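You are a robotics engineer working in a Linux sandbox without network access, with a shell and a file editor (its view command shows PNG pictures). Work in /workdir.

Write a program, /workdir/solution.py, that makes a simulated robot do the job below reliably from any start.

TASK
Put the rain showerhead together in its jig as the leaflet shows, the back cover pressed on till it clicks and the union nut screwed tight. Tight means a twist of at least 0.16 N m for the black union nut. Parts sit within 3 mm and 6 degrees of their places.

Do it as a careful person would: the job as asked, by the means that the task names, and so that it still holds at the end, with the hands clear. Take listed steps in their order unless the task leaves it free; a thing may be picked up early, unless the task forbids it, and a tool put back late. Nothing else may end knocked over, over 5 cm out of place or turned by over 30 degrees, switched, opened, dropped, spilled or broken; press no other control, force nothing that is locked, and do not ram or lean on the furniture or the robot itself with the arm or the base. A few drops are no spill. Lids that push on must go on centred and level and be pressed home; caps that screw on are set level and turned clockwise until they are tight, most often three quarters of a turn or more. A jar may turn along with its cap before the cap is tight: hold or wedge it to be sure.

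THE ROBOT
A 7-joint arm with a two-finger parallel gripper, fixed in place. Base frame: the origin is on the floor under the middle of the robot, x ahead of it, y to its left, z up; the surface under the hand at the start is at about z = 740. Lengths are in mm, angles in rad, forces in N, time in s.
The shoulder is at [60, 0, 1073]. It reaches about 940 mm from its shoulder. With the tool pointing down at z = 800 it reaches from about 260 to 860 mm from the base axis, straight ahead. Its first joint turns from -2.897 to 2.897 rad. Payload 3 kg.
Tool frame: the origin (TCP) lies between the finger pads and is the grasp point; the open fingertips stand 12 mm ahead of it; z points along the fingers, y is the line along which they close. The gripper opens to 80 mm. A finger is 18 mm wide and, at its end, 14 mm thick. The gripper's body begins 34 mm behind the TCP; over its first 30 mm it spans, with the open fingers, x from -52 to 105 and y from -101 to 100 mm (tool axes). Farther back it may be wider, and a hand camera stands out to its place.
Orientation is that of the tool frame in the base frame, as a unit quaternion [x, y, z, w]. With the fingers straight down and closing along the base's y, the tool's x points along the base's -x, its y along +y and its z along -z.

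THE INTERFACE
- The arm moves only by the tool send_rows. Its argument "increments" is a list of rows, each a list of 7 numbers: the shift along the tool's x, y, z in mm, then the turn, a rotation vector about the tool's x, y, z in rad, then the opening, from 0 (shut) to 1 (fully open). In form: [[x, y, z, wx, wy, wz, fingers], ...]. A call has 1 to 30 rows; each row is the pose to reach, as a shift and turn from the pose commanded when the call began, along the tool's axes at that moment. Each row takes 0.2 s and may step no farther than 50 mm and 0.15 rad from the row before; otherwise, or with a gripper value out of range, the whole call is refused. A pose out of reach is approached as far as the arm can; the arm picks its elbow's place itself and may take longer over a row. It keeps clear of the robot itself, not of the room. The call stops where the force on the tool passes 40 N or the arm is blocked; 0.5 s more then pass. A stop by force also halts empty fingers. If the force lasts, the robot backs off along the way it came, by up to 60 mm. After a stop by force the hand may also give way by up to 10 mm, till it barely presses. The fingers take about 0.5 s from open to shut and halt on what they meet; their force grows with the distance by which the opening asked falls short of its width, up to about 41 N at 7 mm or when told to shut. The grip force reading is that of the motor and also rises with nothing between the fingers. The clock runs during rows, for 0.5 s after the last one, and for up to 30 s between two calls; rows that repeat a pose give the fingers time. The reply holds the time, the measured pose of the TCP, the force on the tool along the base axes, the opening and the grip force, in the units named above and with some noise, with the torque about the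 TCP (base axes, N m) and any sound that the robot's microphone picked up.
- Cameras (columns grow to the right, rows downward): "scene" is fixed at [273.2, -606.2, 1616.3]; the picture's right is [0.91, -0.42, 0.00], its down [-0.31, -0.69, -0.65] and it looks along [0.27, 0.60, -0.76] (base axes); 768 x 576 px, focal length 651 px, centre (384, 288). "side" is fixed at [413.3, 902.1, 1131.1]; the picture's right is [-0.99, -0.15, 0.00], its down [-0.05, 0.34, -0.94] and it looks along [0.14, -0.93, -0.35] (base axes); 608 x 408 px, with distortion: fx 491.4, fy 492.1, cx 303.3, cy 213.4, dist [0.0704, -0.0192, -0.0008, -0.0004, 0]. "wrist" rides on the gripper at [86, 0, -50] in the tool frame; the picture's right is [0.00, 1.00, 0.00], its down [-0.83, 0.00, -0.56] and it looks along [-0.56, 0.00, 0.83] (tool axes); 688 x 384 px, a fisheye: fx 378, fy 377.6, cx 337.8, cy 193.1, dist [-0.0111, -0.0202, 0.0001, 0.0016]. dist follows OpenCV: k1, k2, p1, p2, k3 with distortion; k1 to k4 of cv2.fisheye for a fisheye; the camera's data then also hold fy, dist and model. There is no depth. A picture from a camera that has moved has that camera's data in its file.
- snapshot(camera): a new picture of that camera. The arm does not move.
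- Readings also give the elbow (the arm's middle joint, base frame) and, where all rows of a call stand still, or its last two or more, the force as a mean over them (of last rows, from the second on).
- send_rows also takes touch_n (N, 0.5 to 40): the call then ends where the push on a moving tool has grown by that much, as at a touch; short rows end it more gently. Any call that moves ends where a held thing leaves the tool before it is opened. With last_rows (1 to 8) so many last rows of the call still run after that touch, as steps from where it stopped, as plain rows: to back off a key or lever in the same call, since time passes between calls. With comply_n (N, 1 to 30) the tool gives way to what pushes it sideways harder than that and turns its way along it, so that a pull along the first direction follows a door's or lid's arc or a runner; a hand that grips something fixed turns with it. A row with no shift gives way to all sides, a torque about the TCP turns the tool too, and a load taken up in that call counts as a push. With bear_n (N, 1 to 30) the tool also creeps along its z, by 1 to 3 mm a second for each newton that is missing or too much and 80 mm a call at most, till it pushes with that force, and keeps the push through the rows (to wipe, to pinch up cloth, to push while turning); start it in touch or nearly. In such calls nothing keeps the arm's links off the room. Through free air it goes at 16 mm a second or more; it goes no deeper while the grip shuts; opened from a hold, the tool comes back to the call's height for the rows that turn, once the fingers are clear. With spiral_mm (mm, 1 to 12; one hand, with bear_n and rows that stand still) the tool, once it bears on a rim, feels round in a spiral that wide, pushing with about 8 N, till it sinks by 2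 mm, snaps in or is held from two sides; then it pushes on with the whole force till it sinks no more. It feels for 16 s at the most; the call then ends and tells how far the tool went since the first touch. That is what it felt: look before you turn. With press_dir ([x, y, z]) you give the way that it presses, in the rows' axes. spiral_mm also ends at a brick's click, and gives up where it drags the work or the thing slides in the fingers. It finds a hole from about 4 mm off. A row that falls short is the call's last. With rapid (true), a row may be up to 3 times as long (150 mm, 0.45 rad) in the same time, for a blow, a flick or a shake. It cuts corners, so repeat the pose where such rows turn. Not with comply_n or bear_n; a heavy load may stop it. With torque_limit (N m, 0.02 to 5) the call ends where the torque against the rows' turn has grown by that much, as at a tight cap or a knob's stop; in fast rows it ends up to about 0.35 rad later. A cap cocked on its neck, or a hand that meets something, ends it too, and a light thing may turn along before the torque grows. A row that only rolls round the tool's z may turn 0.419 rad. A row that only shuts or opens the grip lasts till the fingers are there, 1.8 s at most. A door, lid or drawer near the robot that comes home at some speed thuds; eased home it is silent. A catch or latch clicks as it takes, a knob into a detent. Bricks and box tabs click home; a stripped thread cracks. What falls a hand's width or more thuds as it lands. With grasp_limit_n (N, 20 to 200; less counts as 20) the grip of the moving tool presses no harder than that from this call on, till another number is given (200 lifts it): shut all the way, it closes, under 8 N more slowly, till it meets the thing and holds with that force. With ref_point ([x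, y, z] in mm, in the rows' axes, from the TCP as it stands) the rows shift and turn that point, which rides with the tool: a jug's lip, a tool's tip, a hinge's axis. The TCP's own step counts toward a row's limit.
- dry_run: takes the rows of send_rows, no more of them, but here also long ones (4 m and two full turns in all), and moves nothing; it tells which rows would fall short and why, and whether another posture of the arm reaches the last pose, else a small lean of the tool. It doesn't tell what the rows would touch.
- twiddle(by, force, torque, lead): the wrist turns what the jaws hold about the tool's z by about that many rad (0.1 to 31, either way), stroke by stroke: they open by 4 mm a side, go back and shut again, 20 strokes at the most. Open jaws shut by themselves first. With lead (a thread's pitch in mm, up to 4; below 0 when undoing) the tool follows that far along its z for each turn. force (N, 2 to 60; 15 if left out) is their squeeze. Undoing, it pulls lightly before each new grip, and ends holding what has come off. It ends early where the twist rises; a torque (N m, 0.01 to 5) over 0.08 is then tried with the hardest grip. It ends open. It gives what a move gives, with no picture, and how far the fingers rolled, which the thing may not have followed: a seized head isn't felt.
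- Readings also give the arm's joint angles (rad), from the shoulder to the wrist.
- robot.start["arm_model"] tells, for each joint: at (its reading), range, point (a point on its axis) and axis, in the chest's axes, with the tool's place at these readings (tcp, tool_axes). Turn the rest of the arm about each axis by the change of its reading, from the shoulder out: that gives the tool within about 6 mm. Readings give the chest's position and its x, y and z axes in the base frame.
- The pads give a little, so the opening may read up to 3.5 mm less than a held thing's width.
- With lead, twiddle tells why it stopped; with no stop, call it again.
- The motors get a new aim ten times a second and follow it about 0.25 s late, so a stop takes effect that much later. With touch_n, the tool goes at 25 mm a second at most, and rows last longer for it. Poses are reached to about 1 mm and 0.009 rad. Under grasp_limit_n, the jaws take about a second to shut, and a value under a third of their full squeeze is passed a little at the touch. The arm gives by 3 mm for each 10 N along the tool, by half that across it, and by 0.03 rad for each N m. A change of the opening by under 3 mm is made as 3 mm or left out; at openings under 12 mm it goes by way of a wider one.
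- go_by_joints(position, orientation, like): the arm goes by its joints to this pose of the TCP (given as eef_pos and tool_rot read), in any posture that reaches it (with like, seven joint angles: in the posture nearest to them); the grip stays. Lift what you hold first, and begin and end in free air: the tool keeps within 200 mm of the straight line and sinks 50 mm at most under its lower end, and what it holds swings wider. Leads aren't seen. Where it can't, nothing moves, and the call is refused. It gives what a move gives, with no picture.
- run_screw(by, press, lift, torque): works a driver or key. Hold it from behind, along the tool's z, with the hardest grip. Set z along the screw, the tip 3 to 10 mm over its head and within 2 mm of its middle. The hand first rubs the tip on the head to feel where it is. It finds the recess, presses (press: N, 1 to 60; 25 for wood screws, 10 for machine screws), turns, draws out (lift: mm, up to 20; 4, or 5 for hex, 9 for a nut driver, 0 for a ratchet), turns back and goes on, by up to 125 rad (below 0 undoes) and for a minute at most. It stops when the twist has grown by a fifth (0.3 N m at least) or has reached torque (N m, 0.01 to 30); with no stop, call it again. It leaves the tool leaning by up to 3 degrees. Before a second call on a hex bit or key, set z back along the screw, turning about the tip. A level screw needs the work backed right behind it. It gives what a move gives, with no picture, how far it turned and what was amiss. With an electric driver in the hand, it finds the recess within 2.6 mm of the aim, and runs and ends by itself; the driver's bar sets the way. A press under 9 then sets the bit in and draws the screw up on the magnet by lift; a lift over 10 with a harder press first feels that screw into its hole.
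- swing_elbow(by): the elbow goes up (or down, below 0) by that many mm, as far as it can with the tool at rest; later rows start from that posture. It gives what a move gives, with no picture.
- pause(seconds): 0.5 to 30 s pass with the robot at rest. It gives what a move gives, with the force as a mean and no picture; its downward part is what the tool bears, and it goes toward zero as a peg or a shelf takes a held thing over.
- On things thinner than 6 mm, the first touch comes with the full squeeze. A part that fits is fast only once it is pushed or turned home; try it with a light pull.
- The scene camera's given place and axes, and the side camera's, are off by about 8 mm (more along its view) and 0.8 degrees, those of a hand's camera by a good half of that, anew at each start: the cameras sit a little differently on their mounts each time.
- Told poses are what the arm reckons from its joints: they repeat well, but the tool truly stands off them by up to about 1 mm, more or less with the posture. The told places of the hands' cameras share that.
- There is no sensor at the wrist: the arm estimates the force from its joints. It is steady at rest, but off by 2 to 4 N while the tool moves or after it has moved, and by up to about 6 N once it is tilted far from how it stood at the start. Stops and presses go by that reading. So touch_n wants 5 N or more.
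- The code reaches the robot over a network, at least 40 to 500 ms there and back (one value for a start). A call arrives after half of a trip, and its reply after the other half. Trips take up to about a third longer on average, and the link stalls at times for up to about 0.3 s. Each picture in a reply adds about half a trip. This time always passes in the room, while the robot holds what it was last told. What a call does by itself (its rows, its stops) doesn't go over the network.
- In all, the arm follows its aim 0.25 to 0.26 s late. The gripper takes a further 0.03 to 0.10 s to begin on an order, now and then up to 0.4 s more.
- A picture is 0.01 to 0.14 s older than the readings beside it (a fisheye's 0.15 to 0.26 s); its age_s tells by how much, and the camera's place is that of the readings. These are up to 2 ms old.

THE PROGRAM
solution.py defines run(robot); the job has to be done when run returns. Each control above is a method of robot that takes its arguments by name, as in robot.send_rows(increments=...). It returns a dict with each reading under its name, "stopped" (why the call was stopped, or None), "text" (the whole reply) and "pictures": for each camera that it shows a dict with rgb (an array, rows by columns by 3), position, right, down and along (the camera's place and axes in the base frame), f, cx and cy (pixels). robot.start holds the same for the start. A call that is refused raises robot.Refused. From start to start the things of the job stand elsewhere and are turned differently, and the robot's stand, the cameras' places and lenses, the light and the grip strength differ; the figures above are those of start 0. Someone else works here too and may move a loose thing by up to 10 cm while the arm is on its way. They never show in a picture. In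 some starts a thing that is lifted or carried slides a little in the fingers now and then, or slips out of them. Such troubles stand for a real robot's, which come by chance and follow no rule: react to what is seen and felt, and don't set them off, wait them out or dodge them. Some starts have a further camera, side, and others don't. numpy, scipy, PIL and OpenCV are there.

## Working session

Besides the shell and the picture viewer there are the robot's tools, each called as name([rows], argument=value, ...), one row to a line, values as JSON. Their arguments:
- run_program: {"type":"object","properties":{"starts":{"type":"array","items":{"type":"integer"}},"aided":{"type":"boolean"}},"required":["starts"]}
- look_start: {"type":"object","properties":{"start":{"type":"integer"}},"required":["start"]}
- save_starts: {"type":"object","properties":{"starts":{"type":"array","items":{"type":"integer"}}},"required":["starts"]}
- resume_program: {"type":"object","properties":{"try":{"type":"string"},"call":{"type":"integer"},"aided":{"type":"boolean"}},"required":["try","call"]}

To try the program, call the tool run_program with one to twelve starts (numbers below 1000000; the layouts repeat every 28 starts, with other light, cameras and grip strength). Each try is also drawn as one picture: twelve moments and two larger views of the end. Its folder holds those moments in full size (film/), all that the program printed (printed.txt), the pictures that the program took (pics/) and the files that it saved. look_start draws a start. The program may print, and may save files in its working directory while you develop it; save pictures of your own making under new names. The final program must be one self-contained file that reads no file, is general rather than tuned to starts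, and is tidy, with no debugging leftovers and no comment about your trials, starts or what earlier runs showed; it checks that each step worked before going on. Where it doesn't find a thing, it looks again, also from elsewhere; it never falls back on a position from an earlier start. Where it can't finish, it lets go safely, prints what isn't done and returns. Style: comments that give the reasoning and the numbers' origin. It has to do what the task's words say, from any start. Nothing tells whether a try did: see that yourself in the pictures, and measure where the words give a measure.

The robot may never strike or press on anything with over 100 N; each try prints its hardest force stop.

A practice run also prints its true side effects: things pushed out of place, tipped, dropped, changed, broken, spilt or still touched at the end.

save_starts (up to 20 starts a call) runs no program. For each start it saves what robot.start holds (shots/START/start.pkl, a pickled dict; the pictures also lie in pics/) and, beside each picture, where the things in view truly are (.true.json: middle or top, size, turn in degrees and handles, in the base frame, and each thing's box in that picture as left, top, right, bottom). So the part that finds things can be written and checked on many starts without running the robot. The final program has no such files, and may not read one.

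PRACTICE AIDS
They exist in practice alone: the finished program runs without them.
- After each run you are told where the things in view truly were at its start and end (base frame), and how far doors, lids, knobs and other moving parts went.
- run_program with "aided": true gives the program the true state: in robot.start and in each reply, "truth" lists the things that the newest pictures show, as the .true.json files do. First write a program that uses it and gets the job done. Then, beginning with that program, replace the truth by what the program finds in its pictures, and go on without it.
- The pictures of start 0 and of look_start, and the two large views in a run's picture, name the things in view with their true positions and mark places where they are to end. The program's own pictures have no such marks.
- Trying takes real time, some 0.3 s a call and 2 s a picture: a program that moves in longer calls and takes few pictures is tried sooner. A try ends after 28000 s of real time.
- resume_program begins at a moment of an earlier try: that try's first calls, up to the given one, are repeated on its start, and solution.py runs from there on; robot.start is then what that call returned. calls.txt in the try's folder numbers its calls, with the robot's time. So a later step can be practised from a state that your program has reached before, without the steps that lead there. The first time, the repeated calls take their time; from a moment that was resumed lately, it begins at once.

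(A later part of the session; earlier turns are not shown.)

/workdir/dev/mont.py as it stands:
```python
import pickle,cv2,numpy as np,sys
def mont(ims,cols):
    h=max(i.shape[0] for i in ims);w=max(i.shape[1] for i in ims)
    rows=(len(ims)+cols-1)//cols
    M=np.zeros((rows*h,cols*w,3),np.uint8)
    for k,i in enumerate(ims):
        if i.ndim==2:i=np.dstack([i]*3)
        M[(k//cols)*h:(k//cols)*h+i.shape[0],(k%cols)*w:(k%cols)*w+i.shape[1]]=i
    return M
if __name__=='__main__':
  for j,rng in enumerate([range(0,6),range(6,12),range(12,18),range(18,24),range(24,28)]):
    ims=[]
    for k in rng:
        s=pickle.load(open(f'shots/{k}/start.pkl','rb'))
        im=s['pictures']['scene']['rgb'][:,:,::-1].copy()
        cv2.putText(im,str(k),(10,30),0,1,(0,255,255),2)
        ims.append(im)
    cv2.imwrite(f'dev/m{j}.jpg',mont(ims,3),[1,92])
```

```bash
cd /workdir/dev; wc -l src/*.py wrap.py lib.py; cat src/a_head.py src/b_shapes.py
```

```text
   65 src/a_head.py
   74 src/b_shapes.py
  242 src/c_vision.py
  106 src/d_parts.py
  129 src/e_arm.py
   72 src/f_plan.py
  383 src/g_job.py
   72 wrap.py
   44 lib.py
 1187 total
import copy
import itertools
from dataclasses import dataclass

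import cv2
import numpy as np
from scipy.optimize import least_squares
from scipy.spatial import ConvexHull
from scipy.spatial.transform import Rotation

rad = np.radians
TABLE = 740.0                       # height of the table, from the task


# ---------------------------------------------------------------- poses (4 x 4, mm)

def pose(at=(0, 0, 0), turn=(0, 0, 0)):
    """Pose from a place and a rotation vector."""
    t = np.eye(4)
    t[:3, :3] = Rotation.from_rotvec(turn).as_matrix()
    t[:3, 3] = at
    return t


def upright(x, y, z, yaw=0.0):
    return pose((x, y, z), (0, 0, yaw))


def raised(t, dz):
    return pose((0, 0, dz)) @ t


def inv(t):
    return np.linalg.inv(t)


def apply(t, points):
    return np.asarray(points, float) @ t[:3, :3].T + t[:3, 3]


def six(t):
    """Place and rotation vector of a pose, in one row."""
    return np.r_[t[:3, 3], Rotation.from_matrix(t[:3, :3]).as_rotvec()]


def nudged(t, d):
    """A pose shifted and turned along its own axes."""
    return t @ pose(d[:3], d[3:])


def yaw_of(t):
    return np.arctan2(t[1, 0], t[0, 0])


def tilt_of(t):
    return np.arccos(np.clip(t[2, 2], -1, 1))


def wrap(angle, period=2 * np.pi):
    return (angle + period / 2) % period - period / 2


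def ramp(value, zero, one):
    """0 at `zero`, 1 at `one`, and straight between."""
    return np.clip((value - zero) / (one - zero), 0, 1)


# ---------------------------------------------------------------- shapes

def block(*levels):
    """Corners of a convex block from levels (z, half length, half width)."""
    return np.array([(i * a, j * b, z) for z, a, b in levels for i in (-1, 1) for j in (-1, 1)], float)


def barrel(*levels):
    """Corners of a convex round body from levels (z, radius)."""
    angles = np.linspace(0, 2 * np.pi, 36, endpoint=False)
    return np.array([(r * np.cos(a), r * np.sin(a), z) for z, r in levels for a in angles])


def disc(x, y, z, radius, shade):
    """Rim of a round mark: rows of point, tangent and shade (1: lighter than round it, -1: darker)."""
    a = np.linspace(0, 2 * np.pi, max(8, int(4 * radius)), endpoint=False)
    one = np.ones_like(a)
    return np.c_[x + radius * np.cos(a), y + radius * np.sin(a), z * one,
                 -np.sin(a), np.cos(a), 0 * one, shade * one]


def moved(where, mark):
    return np.c_[apply(where, mark[:, :3]), mark[:, 3:6] @ where[:3, :3].T, mark[:, 6]]


def faces_of(corners):
    return np.unique(ConvexHull(corners).equations.round(6), axis=0)


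class Shape:
    """Convex solids with flat marks on them, and points along all their edges to look for in a picture.

    Edges under `lowest` are left out; `repeats` are the shifts by which the marks repeat."""

    def __init__(self, solids=(), marks=(), spacing=2.0, lowest=-1.0, repeats=()):
        self.solids, self.marks = list(solids), list(marks)
        self.repeats = [pose(sign * np.array(shift)) for shift in repeats for sign in (-1, 1)]
        self.faces = [faces_of(s) for s in solids]
        rows = [np.c_[m, np.tile([0, 0, 0, 1, 0, 0, 0, -1], (len(m), 1))] for m in marks]
        for corners in solids:
            hull = ConvexHull(corners)
            for i, (triangle, neighbours) in enumerate(zip(hull.simplices, hull.neighbors)):
                for k, j in enumerate(neighbours):
                    one, other = hull.equations[i], hull.equations[j]
                    if j < i or one[:3] @ other[:3] > 0.9999:
                        continue
                    a, b = corners[np.delete(triangle, k)]
                    length = np.linalg.norm(b - a)
                    n = max(1, round(length / spacing))
                    rows += [[np.r_[a + (b - a) * (m + 0.5) / n, (b - a) / length, 0, one, other]] for m in range(n)]
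        rows = np.vstack(rows)
        rows = rows[rows[:, 2] > lowest]
        self.points, self.tangents, self.shades = rows[:, :3], rows[:, 3:6], rows[:, 6]
        self.sides = rows[:, 7:11], rows[:, 11:]

    def outline(self, eye):
        """Which points lie on a mark or on a solid's outline, and unhidden, as seen from `eye`."""
        one, other = (side @ np.r_[eye, 1] > 0 for side in self.sides)
        index = np.flatnonzero(one != other)
        for faces in self.faces:
            index = index[~hidden(self.points[index], eye, faces, -0.25)]
        return index


def hidden(points, eye, faces, grow):
    """Whether the lines from the points to the eye pass through a convex solid, grown by `grow` mm."""
    here = points @ faces[:, :3].T + faces[:, 3] - grow
    change = here - (faces[:, :3] @ eye + faces[:, 3] - grow)
    cross = here / np.where(np.abs(change) < 1e-9, 1e-9, change)
    enter = np.where(change > -1e-9, cross, 0).max(1, initial=0)
    leave = np.where(change > -1e-9, 1, cross).min(1, initial=1)
    return enter < leave
```

```bash
cd /workdir/dev; cat src/c_vision.py
```

```text
# ---------------------------------------------------------------- pictures

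# The wrist camera's told seat in the tool frame; its columns are right, down and along.
CAMERA = np.array([[0, -0.8268, -0.5625, 86], [1, 0, 0, 0], [0, -0.5625, 0.8268, -50], [0, 0, 0, 1]])


def finger(opening, side):
    """What one finger hides: the pad, and the link that slants outward behind it (tool frame)."""
    return np.array([(x, side * (opening / 2 + y), z) for x in (-9.5, 9.5)
                     for y, z in ((-0.5, 12.5), (14, 12.5), (-0.5, -40), (14, -40))]), \
        np.array([(x, side * (opening / 2 + y), z) for x in (-11, 11)
                  for y, z in ((10, -4), (15, -4), (10, -45), (42, -45))])


def paints_of(rgb):
    """How much each pixel looks like each material (0 to 1), with the table as the reference for cast and light."""
    r, g, b = np.log(cv2.GaussianBlur(rgb, (0, 0), 0.7) + 6).transpose(2, 0, 1)
    green, warm, light = g - (r + b) / 2, r - b, (r + g + b) / 3
    # `green` is 0.2 on the table, 0.7 on the limiter, -0.2 on the washer and 0 on all that is grey.
    plain = (np.abs(green - 0.21) < 0.11) & (np.abs(warm - 0.05) < 0.3)
    if plain.mean() > 0.01:
        warm, light = warm - np.median(warm[plain]), light - np.median(light[plain])
    plain = (plain & (light > -0.9)).astype(np.float32)
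    light = light - cv2.blur(light * plain, (91, 91)) / (cv2.blur(plain, (91, 91)) + 0.01)
    untinted, dark = ramp(np.abs(warm), 0.35, 0.2), ramp(light, -0.55, -0.85)
    neutral = untinted * ramp(np.abs(green - 0.01), 0.11, 0.06)
    return {"table": untinted * ramp(green, 0.07, 0.13) * ramp(green, 0.42, 0.32) * (1 - dark),
            "black": np.maximum(neutral * ramp(light, 0.25, 0.05), dark),
            "pale": neutral * ramp(light, -0.4, -0.1),
            "chrome": neutral,
            "blue": ramp(warm, -0.35, -0.6),
            "red": ramp(warm, 0.25, 0.45) * ramp(green, 0.0, -0.08),
            "wood": ramp(warm, 0.2, 0.4) * ramp(np.abs(green - 0.08), 0.2, 0.12),
            "green": ramp(green, 0.36, 0.5)}


class View:
    """A picture with its camera, and the solids that stand in the way."""

    def __init__(self, picture, mount=np.eye(4), opening=None):
        self.rgb = picture["rgb"].astype(np.float32)
        self.told = np.eye(4)
        self.told[:3, :3] = Rotation.from_matrix(np.c_[picture["right"], picture["down"], picture["along"]]).as_matrix()
        self.told[:3, 3] = picture["position"]
        self.mount = mount              # how the camera truly sits against its told place
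        self.focal = np.array([picture["f"], picture.get("fy", picture["f"])])
        self.centre = np.array([picture["cx"], picture["cy"]])
        self.fisheye = picture["dist"] if picture.get("model") == "fisheye" else None
        self.tool = self.told @ inv(CAMERA)
        self.blockers = []
        self.free = np.ones(self.rgb.shape[:2], np.float32)     # 0 where something known fills the picture
        self._slopes = {}
        self.paints = paints_of(self.rgb)
        if opening is not None:
            self.block([s for side in (-1, 1) for s in finger(opening, side)], self.tool)

    @property
    def eye(self):
        return (self.told @ self.mount)[:3, 3]

    def block(self, solids, where):
        """Notes solids whose place is known: they hide edges, and are not taken for anything else."""
        for corners in solids:
            corners = apply(where, corners)
            self.blockers.append(faces_of(corners))
            # Straight edges bend in a fisheye, so points between the corners are drawn too.
            ends = corners[ConvexHull(corners).simplices]
            points = np.vstack([ends[:, 0] + f * (ends[:, k] - ends[:, 0]) for k in (1, 2) for f in np.linspace(0, 1, 5)])
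            hull = cv2.convexHull(np.round(self.project(points)).astype(np.int32))
            cv2.fillConvexPoly(self.free, hull, 0)
            cv2.polylines(self.free, [hull], True, 0, 7)

    def past(self, things):
        """The same view with further (solids, pose) pairs blocked."""
        view = copy.copy(self)
        view.blockers, view.free = list(self.blockers), self.free.copy()
        for solids, where in things:
            view.block(solids, where)
        return view

    def project(self, points):
        q = apply(inv(self.told @ self.mount), points)
        if self.fisheye is None:
            return q[..., :2] / np.maximum(q[..., 2:], 1e-6) * self.focal + self.centre
        radius = np.hypot(q[..., 0], q[..., 1]) + 1e-9
        angle = np.minimum(np.arctan2(radius, q[..., 2]), 1.4)
        bent = angle * np.polyval([*self.fisheye[::-1], 1], angle ** 2)
        return q[..., :2] * (bent / radius)[..., None] * self.focal + self.centre

    def sees(self, points, border=4):
        uv = self.project(points)
        seen = ((uv > border) & (uv < np.array(self.rgb.shape[1::-1]) - 1 - border)).all(-1)
        for faces in self.blockers:
            seen[seen] = ~hidden(points[seen], self.eye, faces, 0.7)
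        return seen

    def slopes(self, blur):
        """Colour gradients (rows, columns, direction, colour) as parts of the local brightness."""
        if blur not in self._slopes:
            soft = cv2.GaussianBlur(self.rgb, (0, 0), blur)
            scale = np.hypot(blur, 1) / 8 / (cv2.GaussianBlur(self.rgb.mean(2), (0, 0), 2 + blur) + 25)
            self._slopes[blur] = np.stack([cv2.Sobel(soft, -1, *d) * scale[..., None] for d in ((1, 0), (0, 1))], 2)
        return self._slopes[blur]


def sample(image, uv):
    """Bilinear values of an image at an array of pixel places; 0 outside it."""
    uv = uv.astype(np.float32)
    return cv2.remap(image, uv[..., 0], uv[..., 1], cv2.INTER_LINEAR)


def strength(slope, shades):
    """How strong an edge is, from the colour slope across it; a mark counts only with the right sign."""
    grey = slope.mean(-1)
    tint = np.linalg.norm(slope - grey[..., None], axis=-1)
    return np.where(shades == 0, np.hypot(grey, 1.5 * tint), np.maximum(grey * shades, 0))


class Edges:
    """The edge points of a shape that one view shows, and how they move in it with the shape's pose."""

    def __init__(self, view, shape, where):
        index = shape.outline(apply(inv(where), view.eye))
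        index = index[view.sees(apply(where, shape.points[index]))]
        self.view, self.where = view, where
        self.points, self.shades = shape.points[index], shape.shades[index]
        self.uv = view.project(apply(where, self.points))
        along = view.project(apply(where, self.points + 0.1 * shape.tangents[index])) - self.uv
        # Marks run anticlockwise seen from above, so that this normal points into them.
        self.normals = along[:, ::-1] * (1, -1) / (np.linalg.norm(along, axis=1, keepdims=True) + 1e-9)

    def motion(self):
        """Pixels per mm and per rad (points, 2, 6) for a nudge of the shape along its own axes."""
        columns = [self.view.project(apply(nudged(self.where, d), self.points)) for d in np.eye(6) * 1e-4]
        return (np.stack(columns, -1) - self.uv[..., None]) / 1e-4

    def offsets(self, reach):
        """For each point: how far along its normal the best edge nearby lies (pixels), and its strength."""
        steps = np.arange(-2 * reach - 1, 2 * reach + 1.01, 0.5)
        uv = self.uv[:, None] + steps[:, None] * self.normals[:, None]
        slopes = self.view.slopes(0.7)
        slope = sum(sample(np.ascontiguousarray(slopes[:, :, k]), uv) * self.normals[:, k, None, None] for k in (0, 1))
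        s = strength(slope, self.shades[:, None])
        before, middle, after = s[:, :-2], s[:, 1:-1], s[:, 2:]
        peaks = middle * ((middle >= before) & (middle > after))
        best = np.arange(len(s)), (peaks * np.exp(-0.5 * (steps[1:-1] / reach) ** 2)).argmax(1)
        fine = 0.25 * (before - after)[best] / np.minimum((before - 2 * middle + after)[best], -1e-6)
        return steps[1:-1][best[1]] + np.clip(fine, -0.25, 0.25), peaks[best]


CLEAR_EDGE = 0.08       # strength of a plain edge; grain and soft shadows stay under a third of it


def search(view, shape, where, spread):
    """Rough pose: tries many nudges within about two spreads, on ever sharper edges."""
    edges = Edges(view, shape, where)
    if len(edges.uv) < 12:
        return where
    some = slice(None, None, 1 + len(edges.uv) // 300)
    uv, normals, shades, motion = edges.uv[some], edges.normals[some], edges.shades[some], edges.motion()[some]
    random = np.random.default_rng(0)
    best = np.zeros((1, 6))
    for blur, share, count in ((3, 1, 1500), (2, 0.3, 700), (1.2, 0.12, 500), (1.2, 0.05, 300)):
        tries = np.vstack([best, best[np.arange(count) % len(best)] + random.normal(size=(count, 6)) * spread * share])
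        places = uv + np.einsum("nij,kj->kni", motion, tries)
        slopes = view.slopes(blur)
        slope = sum(sample(np.ascontiguousarray(slopes[:, :, k]), places) * normals[:, k, None] for k in (0, 1))
        s = strength(slope, shades)
        score = (s / (s + CLEAR_EDGE)).mean(1) - 0.003 * ((tries / spread) ** 2).sum(1)
        best = tries[np.argsort(-score)[:20]]
    return nudged(where, best[0])


def refine(views, shape, where, guess, spread):
    """Least squares on the edge offsets, held near `guess` by `spread`.

    Returns the pose and its support: the share of edge points that the pictures bear out, outline and marks
    counting half each."""
    support = 0.0
    for reach in (3, 2, 1.5, 1, 1, 1):
        seen = [edges for edges in (Edges(view, shape, where) for view in views) if len(edges.uv) >= 12]
        if not seen:
            return where, 0.0
        rows = np.vstack([np.einsum("ni,nij->nj", edges.normals, edges.motion()) for edges in seen])
        misses, strengths = np.hstack([edges.offsets(reach) for edges in seen])
        weights = ramp(strengths, CLEAR_EDGE / 4, CLEAR_EDGE)
        borne = (np.abs(misses) < 1.2) * ramp(weights, 0, 0.4)
        marked = np.concatenate([edges.shades != 0 for edges in seen])
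        support = np.mean([borne[group].mean() for group in (marked, ~marked) if group.sum() >= 6])
        astray, firmness, step = six(inv(guess) @ where), 1 / np.square(spread), np.zeros(6)
        for _ in range(4):
            w = weights / (1 + ((misses - rows @ step) / (0.5 * reach)) ** 2)
            step = np.linalg.solve(rows.T * w @ rows + np.diag(firmness), rows.T * w @ misses - firmness * astray)
        where = nudged(where, step)
    return where, support


def fit(view, shape, guess, spread, *more_views):
    """Pose of a shape near `guess`; spread: how far off that may be along its own axes, in mm and degrees."""
    spread = np.r_[spread[:3], rad(spread[3:])] + 1e-4
    views = [view, *more_views]
    best = refine(views, shape, search(view, shape, guess, spread), guess, spread)
    # Where marks repeat, a fit may sit one mark off: step to a neighbour for as long as that fits better.
    while shape.repeats and best[1] > 0.3:
        shifted = max((refine(views, shape, best[0] @ step, best[0] @ step, spread) for step in shape.repeats),
                      key=lambda f: f[1])
        if shifted[1] < best[1] + 0.02:
            break
        best = shifted
    return best


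def spots(view, bands, z, centre, reach, yaws, extent):
    """Places within `reach` of `centre` where the picture, flattened onto height z, shows a pattern of paints.

    bands(x, y) gives (paint, mask) pairs over the pattern's own axes, out to `extent` mm.
    Returns (score, pose on the table) pairs, the best first."""
    cell = 2.0 if extent < 60 else 4.0
    steps = np.arange(-reach - extent, reach + extent, cell)
    x, y = np.meshgrid(centre[0] + steps, centre[1] + steps)
    points = np.dstack([x, y, np.full_like(x, z)])
    uv = view.project(points)
    seen = sample(view.free, uv)
    flat = {paint: sample(view.paints[paint], uv) * seen for paint, _ in bands(x, y)}
    steps = np.arange(-(extent // cell), extent // cell + 1) * cell
    u, v = np.meshgrid(steps, steps)
    best, best_yaw = np.zeros(x.shape), np.zeros(x.shape)
    for yaw in yaws:
        score = 1.0
        for paint, mask in bands(u * np.cos(yaw) + v * np.sin(yaw), v * np.cos(yaw) - u * np.sin(yaw)):
            hits, looked = (cv2.filter2D(image, -1, np.float32(mask / mask.sum()), borderType=cv2.BORDER_CONSTANT)
                            for image in (flat[paint], seen))
            # A fifth of the thing may be out of sight, and half of the table round it.
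            score = score * hits / np.maximum(looked, 0.5 if paint == "table" else 0.8)
        best_yaw[score > best] = yaw
        best = np.maximum(best, score)
    peaks = (best > 0.15) & (best == cv2.dilate(best, np.ones((9, 9))))
    peaks &= np.maximum(np.abs(x - centre[0]), np.abs(y - centre[1])) <= reach
    found = [(best[i], upright(x[i], y[i], TABLE, best_yaw[i])) for i in zip(*np.nonzero(peaks))]
    return sorted(found, key=lambda f: -f[0])
```

```bash
cd /workdir/dev; cat src/d_parts.py
```

```text
# ---------------------------------------------------------------- the parts
# Sizes are in mm, measured in close-up pictures. A part's frame lies in the middle of its foot,
# with z up and x along it. The plate's x runs along its pockets.

POCKETS = (-63, -24, 24, 63)
PLATE_FOOT = 10.0                   # the jig's board is this thick


def pocket_dots(y):
    return [disc(14 * i, y + 8 * j, 4, 1.7, 1) for i in range(-5, 6) for j in (-1, 0, 1)]


def strip_dots(pitch, radius):
    return [disc(x, y, 5.8, radius, -1) for x in range(-70, 71, pitch) for y in (-9.5, 9.5)]


PLATE = Shape(marks=[dot for y in POCKETS for dot in pocket_dots(y)], repeats=[(14, 0, 0), (0, 8, 0)])
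JIG = [block((-10, 108, 108), (0, 108, 108)), block((0, 100, 100), (7, 100, 100)),
       block((0, 90, 90), (16, 90, 90)), block((0, 7, 4), (29, 7, 4))]      # board, frame, plate, centre post
# The leaflet is a sheet of 420 by 300 mm that leans back by 30 degrees; x points away from the reader.
SHEET = apply(pose((0, 0, 3), (0, rad(30), 0)), block((0, 0.5, 210), (300, 0.5, 210)))
LEAFLET = Shape([SHEET], spacing=6)
LEAFLET_STAND = np.vstack([SHEET, block((0, 95, 210)) + (95, 0, 0)])


@dataclass(eq=False)
class Kind:
    """What a kind of part looks like and how it is taken."""
    shape: Shape
    paint: str
    patch: tuple        # length, width and height of the patch of that paint which it shows from above
    ways: int           # how many turns about its z look alike; round parts are planned in 24
    width: float        # between the fingers
    tips: float         # height of the fingertips over its foot


STRIP = block((0, 78, 14), (5.8, 78, 14)), block((5.8, 58, 4.6), (14.2, 58, 4.6), (15, 57.2, 3.8))
GREY = Kind(Shape(STRIP, strip_dots(14, 1.45), repeats=[(14, 0, 0)]), "pale", (156, 28, 6), 2, 9.2, 7.3)
BLUE = Kind(Shape(STRIP, strip_dots(28, 1.95)), "blue", (156, 28, 6), 2, 9.2, 7.3)
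SPREADER = Kind(Shape([block((0, 71.2, 12.3), (0.7, 71.9, 13), (9.5, 71.9, 13), (10.2, 71.2, 12.3))],
                      [disc(x, 0, 10.2, 2.3, -1) for x in POCKETS]), "pale", (144, 26, 6), 2, 26, 2.5)
COVER = Kind(Shape([block((0, 89.8, 89.8), (21, 89.8, 89.8), (24, 85.6, 85.6)), barrel((24, 16.2), (52, 16.2))],
                   [disc(0, 0, 51.9, 10.2, -1)], 3), "black", (180, 180, 14), 4, 34, 30)
LIMITER = Kind(Shape([barrel((0, 8.6), (1.1, 9.7), (11.3, 9.7), (12, 9))], [], 1), "green", (20, 20, 6), 24, 19.5, 5)
WASHER = Kind(Shape([barrel((0, 8.6), (1.1, 9.7), (9.3, 9.7), (10.2, 8.8))], [disc(0, 0, 10.2, 5.8, 0)], 1),
              "red", (20, 20, 5), 24, 19.5, 4)
# The ball mirrors what is round it, so only the stem's edges are looked for.
BALL = Kind(Shape([barrel((0, 5), (6, 11), (12, 12.5), (18, 11), (23, 6)), barrel((26, 9.8), (43.7, 9.8))],
                  [disc(0, 0, 43.7, 6.8, -1)], 1, lowest=29), "chrome", (21, 21, 32), 24, 19.6, 28)
NUT = Kind(Shape([barrel((0, 20), (1, 21.1), (25.8, 21.1), (28.2, 18.7))], [disc(0, 0, 28.2, 10.7, 0)], 1.5),
           "black", (42, 42, 16), 24, 42, 13)


def jig_spots(view, centre, reach):
    """The black plate in its wooden frame."""
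    def bands(x, y):
        r = np.maximum(np.abs(x), np.abs(y))
        return ("black", r < 89), ("wood", (r > 93) & (r < 108)), ("table", (r > 115) & (r < 124))
    return spots(view, bands, TABLE + 17, centre, reach, rad(np.arange(0, 90, 3)), 177)


def leaflet_spots(view, centre, facing):
    """The leaflet's lower margin, with the table in front of it; x points away from the robot."""
    def bands(x, y):
        return ("pale", (x > 0) & (x < 12) & (np.abs(y) < 210)), ("table", (x > -12) & (x < 0) & (np.abs(y) < 240))
    return spots(view, bands, TABLE, centre, 300, facing + rad(np.arange(-45, 45, 2)), 243)


def part_spots(view, kind, centre, reach):
    """A patch of the part's paint and size with the table all round it."""
    length, width, height = kind.patch

    def bands(x, y):
        r = np.hypot(x, y) - width / 2 if kind.ways > 4 else np.maximum(np.abs(x) - length / 2, np.abs(y) - width / 2)
        return (kind.paint, r < -1), ("table", (r > 7) & (r < 16))
    yaws = [0] if kind.ways > 4 else rad(np.arange(0, 360 / kind.ways, 6))
    return spots(view, bands, TABLE + height, centre, reach, yaws, np.hypot(length, width) / 2 + 23)


def plate_in(view, near):
    """The face plate's pose as one view shows it, or None: first the jig's frame, then the dots in the pockets."""
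    for _, jig in jig_spots(view, near, 70)[:1]:
        where, support = max((fit(view, PLATE, jig @ upright(0, 0, PLATE_FOOT, turn), (5, 5, 4, 0.5, 0.5, 1.5))
                              for turn in (0, np.pi / 2)), key=lambda f: f[1])
        if support > 0.8:
            return where
    return None


def calibrate(views, sightings):
    """The camera's mount and the plate's pose that make all sightings of the plate agree, and the worst miss."""
    corners = block((4, 60, 60))
    first = sightings[0]
    sightings = [s @ upright(0, 0, 0, np.pi * (s[:3, 0] @ first[:3, 0] < 0)) for s in sightings]
    seen = [apply(inv(v.told @ v.mount) @ s, corners) for v, s in zip(views, sightings)]

    def misses(x):
        plate = apply(nudged(first, x[6:]), corners)
        sighted = [apply(v.told @ pose(x[:3], x[3:6]), s) for v, s in zip(views, seen)]
        # The views tell the plate's height only to about 1 mm, so the table's height has a say in it.
        return np.r_[(sighted - plate).ravel(), plate[:, 2].mean() - (TABLE + PLATE_FOOT + 4)]

    result = least_squares(misses, np.zeros(12), x_scale=[1, 1, 1, 0.01, 0.01, 0.01] * 2)
    return pose(result.x[:3], result.x[3:6]), nudged(first, result.x[6:]), np.abs(result.fun).max()
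```

```bash
cd /workdir/dev; cat src/e_arm.py src/f_plan.py
```

```text
# ---------------------------------------------------------------- the arm

SHOULDER = np.array([60.0, 0.0, 1073.0])
DOWNWARD = np.diag([-1.0, 1.0, -1.0, 1.0])


def hand(at=(0, 0, 0), yaw=0.0, lean=0.0, roll=0.0):
    """Tool pose with the fingers down and the camera looking towards `yaw`.

    `lean` swings the fingertips forward, the way the camera looks; `roll` swings them sideways."""
    return upright(*at, yaw) @ pose(turn=(0, -lean, 0)) @ pose(turn=(roll, 0, 0)) @ DOWNWARD


def looking_at(point, distance, yaw, lean=0.0):
    """Tool pose that has a point on the wrist camera's axis."""
    return hand(point, yaw, lean) @ pose(-apply(CAMERA, (0, 0, distance)))


def bearing(point):
    return np.arctan2(point[1], point[0])


def swing_and_twist(tool):
    """The rotation vector that takes straight down to the tool's z, and its yaw against its bearing from the base."""
    axis = np.cross((0, 0, -1), tool[:3, 2])
    swing = axis * np.arccos(np.clip(-tool[2, 2], -1, 1)) / (np.linalg.norm(axis) + 1e-12)
    yaw = yaw_of(pose(turn=-swing) @ tool @ DOWNWARD)
    return swing, wrap(yaw - bearing(tool[:2, 3]) - np.mean(TWIST)) + np.mean(TWIST)


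TWIST = (-1.75, 3.3)                # the last joint's range in these terms, less 0.33 rad at either end


def spare_reach(tool):
    """How far the wrist is inside the arm's reach: it lies 207 mm behind the TCP and 88 mm beside the forearm's end,
    which comes 719 mm from the shoulder."""
    d = apply(tool, (0, 0, -207)) - SHOULDER
    span = np.hypot(d[2], np.hypot(d[0], d[1]) - 88)
    return min(719 - span, span - 230)


def between(start, end, step=40.0):
    """Poses from `start` (left out) to `end`, one row apart, on a line that keeps off the robot's own base."""
    (swing, twist), (end_swing, end_twist) = swing_and_twist(start), swing_and_twist(end)
    inner = min(340, np.hypot(*start[:2, 3]), np.hypot(*end[:2, 3]))

    def at(f):
        place = start[:3, 3] + f * (end[:3, 3] - start[:3, 3])
        place[:2] *= max(1, inner / np.hypot(*place[:2]))
        yaw = bearing(place) + twist + f * (end_twist - twist)
        return pose(place, swing + f * (end_swing - swing)) @ hand(yaw=yaw)

    count = max(1, int(np.ceil(np.linalg.norm(end[:3, 3] - start[:3, 3]) / step)))
    while True:
        poses = [at(f) for f in np.linspace(0, 1, count + 1)]
        steps = np.array([six(inv(a) @ b) for a, b in zip(poses, poses[1:])])
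        if np.linalg.norm(steps[:, :3], axis=1).max() < 45 and np.linalg.norm(steps[:, 3:], axis=1).max() < 0.13:
            return poses[1:]
        count += 1 + count // 8


class Setback(Exception):
    """A step went wrong in a way that looking again and trying anew may mend."""


class Arm:
    def __init__(self, robot):
        self.robot = robot
        self.reading = robot.start
        self.opening = min(80.0, robot.start["grip_width"])      # as last asked
        self.heard = ""
        self.mount = np.eye(4)
        self.bias = np.zeros(3)     # the camera's told place and the tool's differ by up to a millimetre

    @property
    def tool(self):
        return pose(self.reading["eef_pos"] + self.bias, Rotation.from_quat(self.reading["tool_rot"]).as_rotvec())

    @property
    def width(self):
        return self.reading["grip_width"]

    def send(self, rows, **options):
        """Runs rows of shift and turn; says whether they ran to their end."""
        rows = [[*map(float, row), self.opening / 80] for row in rows]
        self.reading = self.robot.send_rows(increments=rows, **options)
        self.heard += str(self.reading.get("heard", ""))
        return not self.reading["stopped"] and "out of reach" not in self.reading["text"]

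    def follow(self, poses, **options):
        """Goes through poses; says whether it got to the last.

        Rows count from the measured pose, so that small errors never add up. Twenty to a call
        keep the turn within a call under half a revolution."""
        for first in range(0, len(poses), 20):
            back = inv(self.tool)
            if not self.send([six(back @ p) for p in poses[first:first + 20]], **options):
                return False
        return True

    def move(self, *targets, step=40.0):
        """Goes through free air by way of the given poses."""
        # The arm lags and would cut the corners, so it rests for a row at each.
        poses = [p for a, b in zip((self.tool, *targets), targets) for p in between(a, b, step) + [b]]
        if not self.follow(poses):
            raise Setback(f"the arm did not get through ({self.reading['stopped'] or 'out of reach'})")

    def settle(self, target, within=0.35):
        """The joints stick and slip by most of a millimetre: corrects until the tool stands right sideways."""
        for _ in range(5):
            miss = target[:3, 3] - self.tool[:3, 3]
            if np.hypot(*miss[:2]) < within and abs(miss[2]) < 1 and np.abs(six(inv(target) @ self.tool)[3:]).max() < 0.005:
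                return
            self.move(target)

    def lower(self, distance, touch=7.0):
        """Feels straight down in rows of 2 mm; says whether it touched."""
        return not self.follow(between(self.tool, raised(self.tool, -distance), 2.0), touch_n=touch)

    def grip(self, opening, **options):
        self.opening = float(np.clip(opening, 0, 80))
        self.send([np.zeros(6)] * 2, **options)

    def look(self):
        view = View(self.robot.snapshot(camera="wrist")["pictures"]["wrist"], self.mount, self.width)
        self.bias = view.tool[:3, 3] - self.reading["eef_pos"]
        return view


# ---------------------------------------------------------------- room for the hand

def lattice(xs, ys, zs):
    """Points at most 9 mm apart on the faces of a box."""
    axes = [np.linspace(a, b, 1 + int(np.ceil((b - a) / 9))) for a, b in (xs, ys, zs)]
    points = np.stack(np.meshgrid(*axes), -1).reshape(-1, 3)
    return points[((points == points.min(0)) | (points == points.max(0))).any(1)]


# The hand behind the fingers (tool frame): its body, the wrist camera on its bracket, and a box at the rear.
BODY = np.vstack([lattice((-22, 22), (-101, 101), (-34, -34)), lattice((-32, 32), (-101, 101), (-60, -60)),
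                  lattice((-32, 32), (-101, 101), (-100, -100)), lattice((76, 112), (-18, 18), (-84, -50)),
                  lattice((32, 76), (-18, 18), (-66, -66)), lattice((-55, -32), (-36, 36), (-84, -48))])


def finger_points(opening):
    y = opening / 2
    one = np.vstack([lattice((-9, 9), (y, y + 14.5), (-12, 12)), lattice((-10, 10), (y + 32, y + 32), (-26, -26))])
    return np.vstack([one, one * (1, -1, 1)])


class Room:
    """Convex obstacles, given as (solids, pose) pairs."""

    def __init__(self, things):
        solids = [apply(where, corners) for group, where in things for corners in group]
        self.solids = [(faces_of(s), s.min(0) - 30, s.max(0) + 30) for s in solids]

    def clearance(self, points):
        """The least distance of the points from the obstacles, up to 30 mm; below 0 inside one."""
        least = 30.0
        for faces, low, high in self.solids:
            near = points[((points > low) & (points < high)).all(1)]
            if len(near):
                least = min(least, (near @ faces[:, :3].T + faces[:, 3]).max(1).min())
        return least


def grips(kind, alongs):
    """Ways to hold a part, as (cost, tool pose in the part's frame), the plainest first.

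    Leaning gains reach. Rolling also takes the hand's long body away from the leaflet, but only a strip's
    rib is thin enough to turn into such a grip. The cover's neck is round, so the hand may turn about it."""
    rolls = (0, 5, -5, 10, -10, 14, -14, 18, -18) if kind in (GREY, BLUE) else (0,)
    turns = (0, 15, -15, 30, -30, 45) if kind is COVER else (0,)
    leans = (0, 6, -6, 12, -12, 18, -18, 24, -24, 30, -30, -36)
    found = []
    for lean, roll, turn, (rank, along) in itertools.product(leans, rolls, turns, enumerate(alongs)):
        tool = hand((along, 0, 0), rad(turn), rad(lean), rad(roll))
        # The lowest corner of the pads is to be at the height of the tips.
        tool[2, 3] = kind.tips - apply(tool, block((12, 9, kind.width / 2 + 3)))[:, 2].min()
        found.append((abs(lean) / 10 + abs(roll) / 3 + abs(turn) / 60 + 0.3 * rank, tool))
    return sorted(found, key=lambda f: f[0])


def strain(tool):
    """What a pose costs the arm: no end if it is out of reach or the last joint would be at its stop."""
    twist = swing_and_twist(tool)[1]
    if spare_reach(tool) < 6 or not TWIST[0] < twist < TWIST[1]:
        return np.inf
    return ramp(spare_reach(tool), 20, 6) + 0.1 * abs(twist - 0.4)


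def crowding(clearance):
    """What it costs to come near something: nothing from 12 mm on, and steeply more under 3 mm."""
    return 2 * ramp(clearance, 12, 3) + 3 * max(0, 3 - clearance)


def alike(kind, where):
    return [where @ upright(0, 0, 0, 2 * np.pi * k / kind.ways) for k in range(kind.ways)]
```

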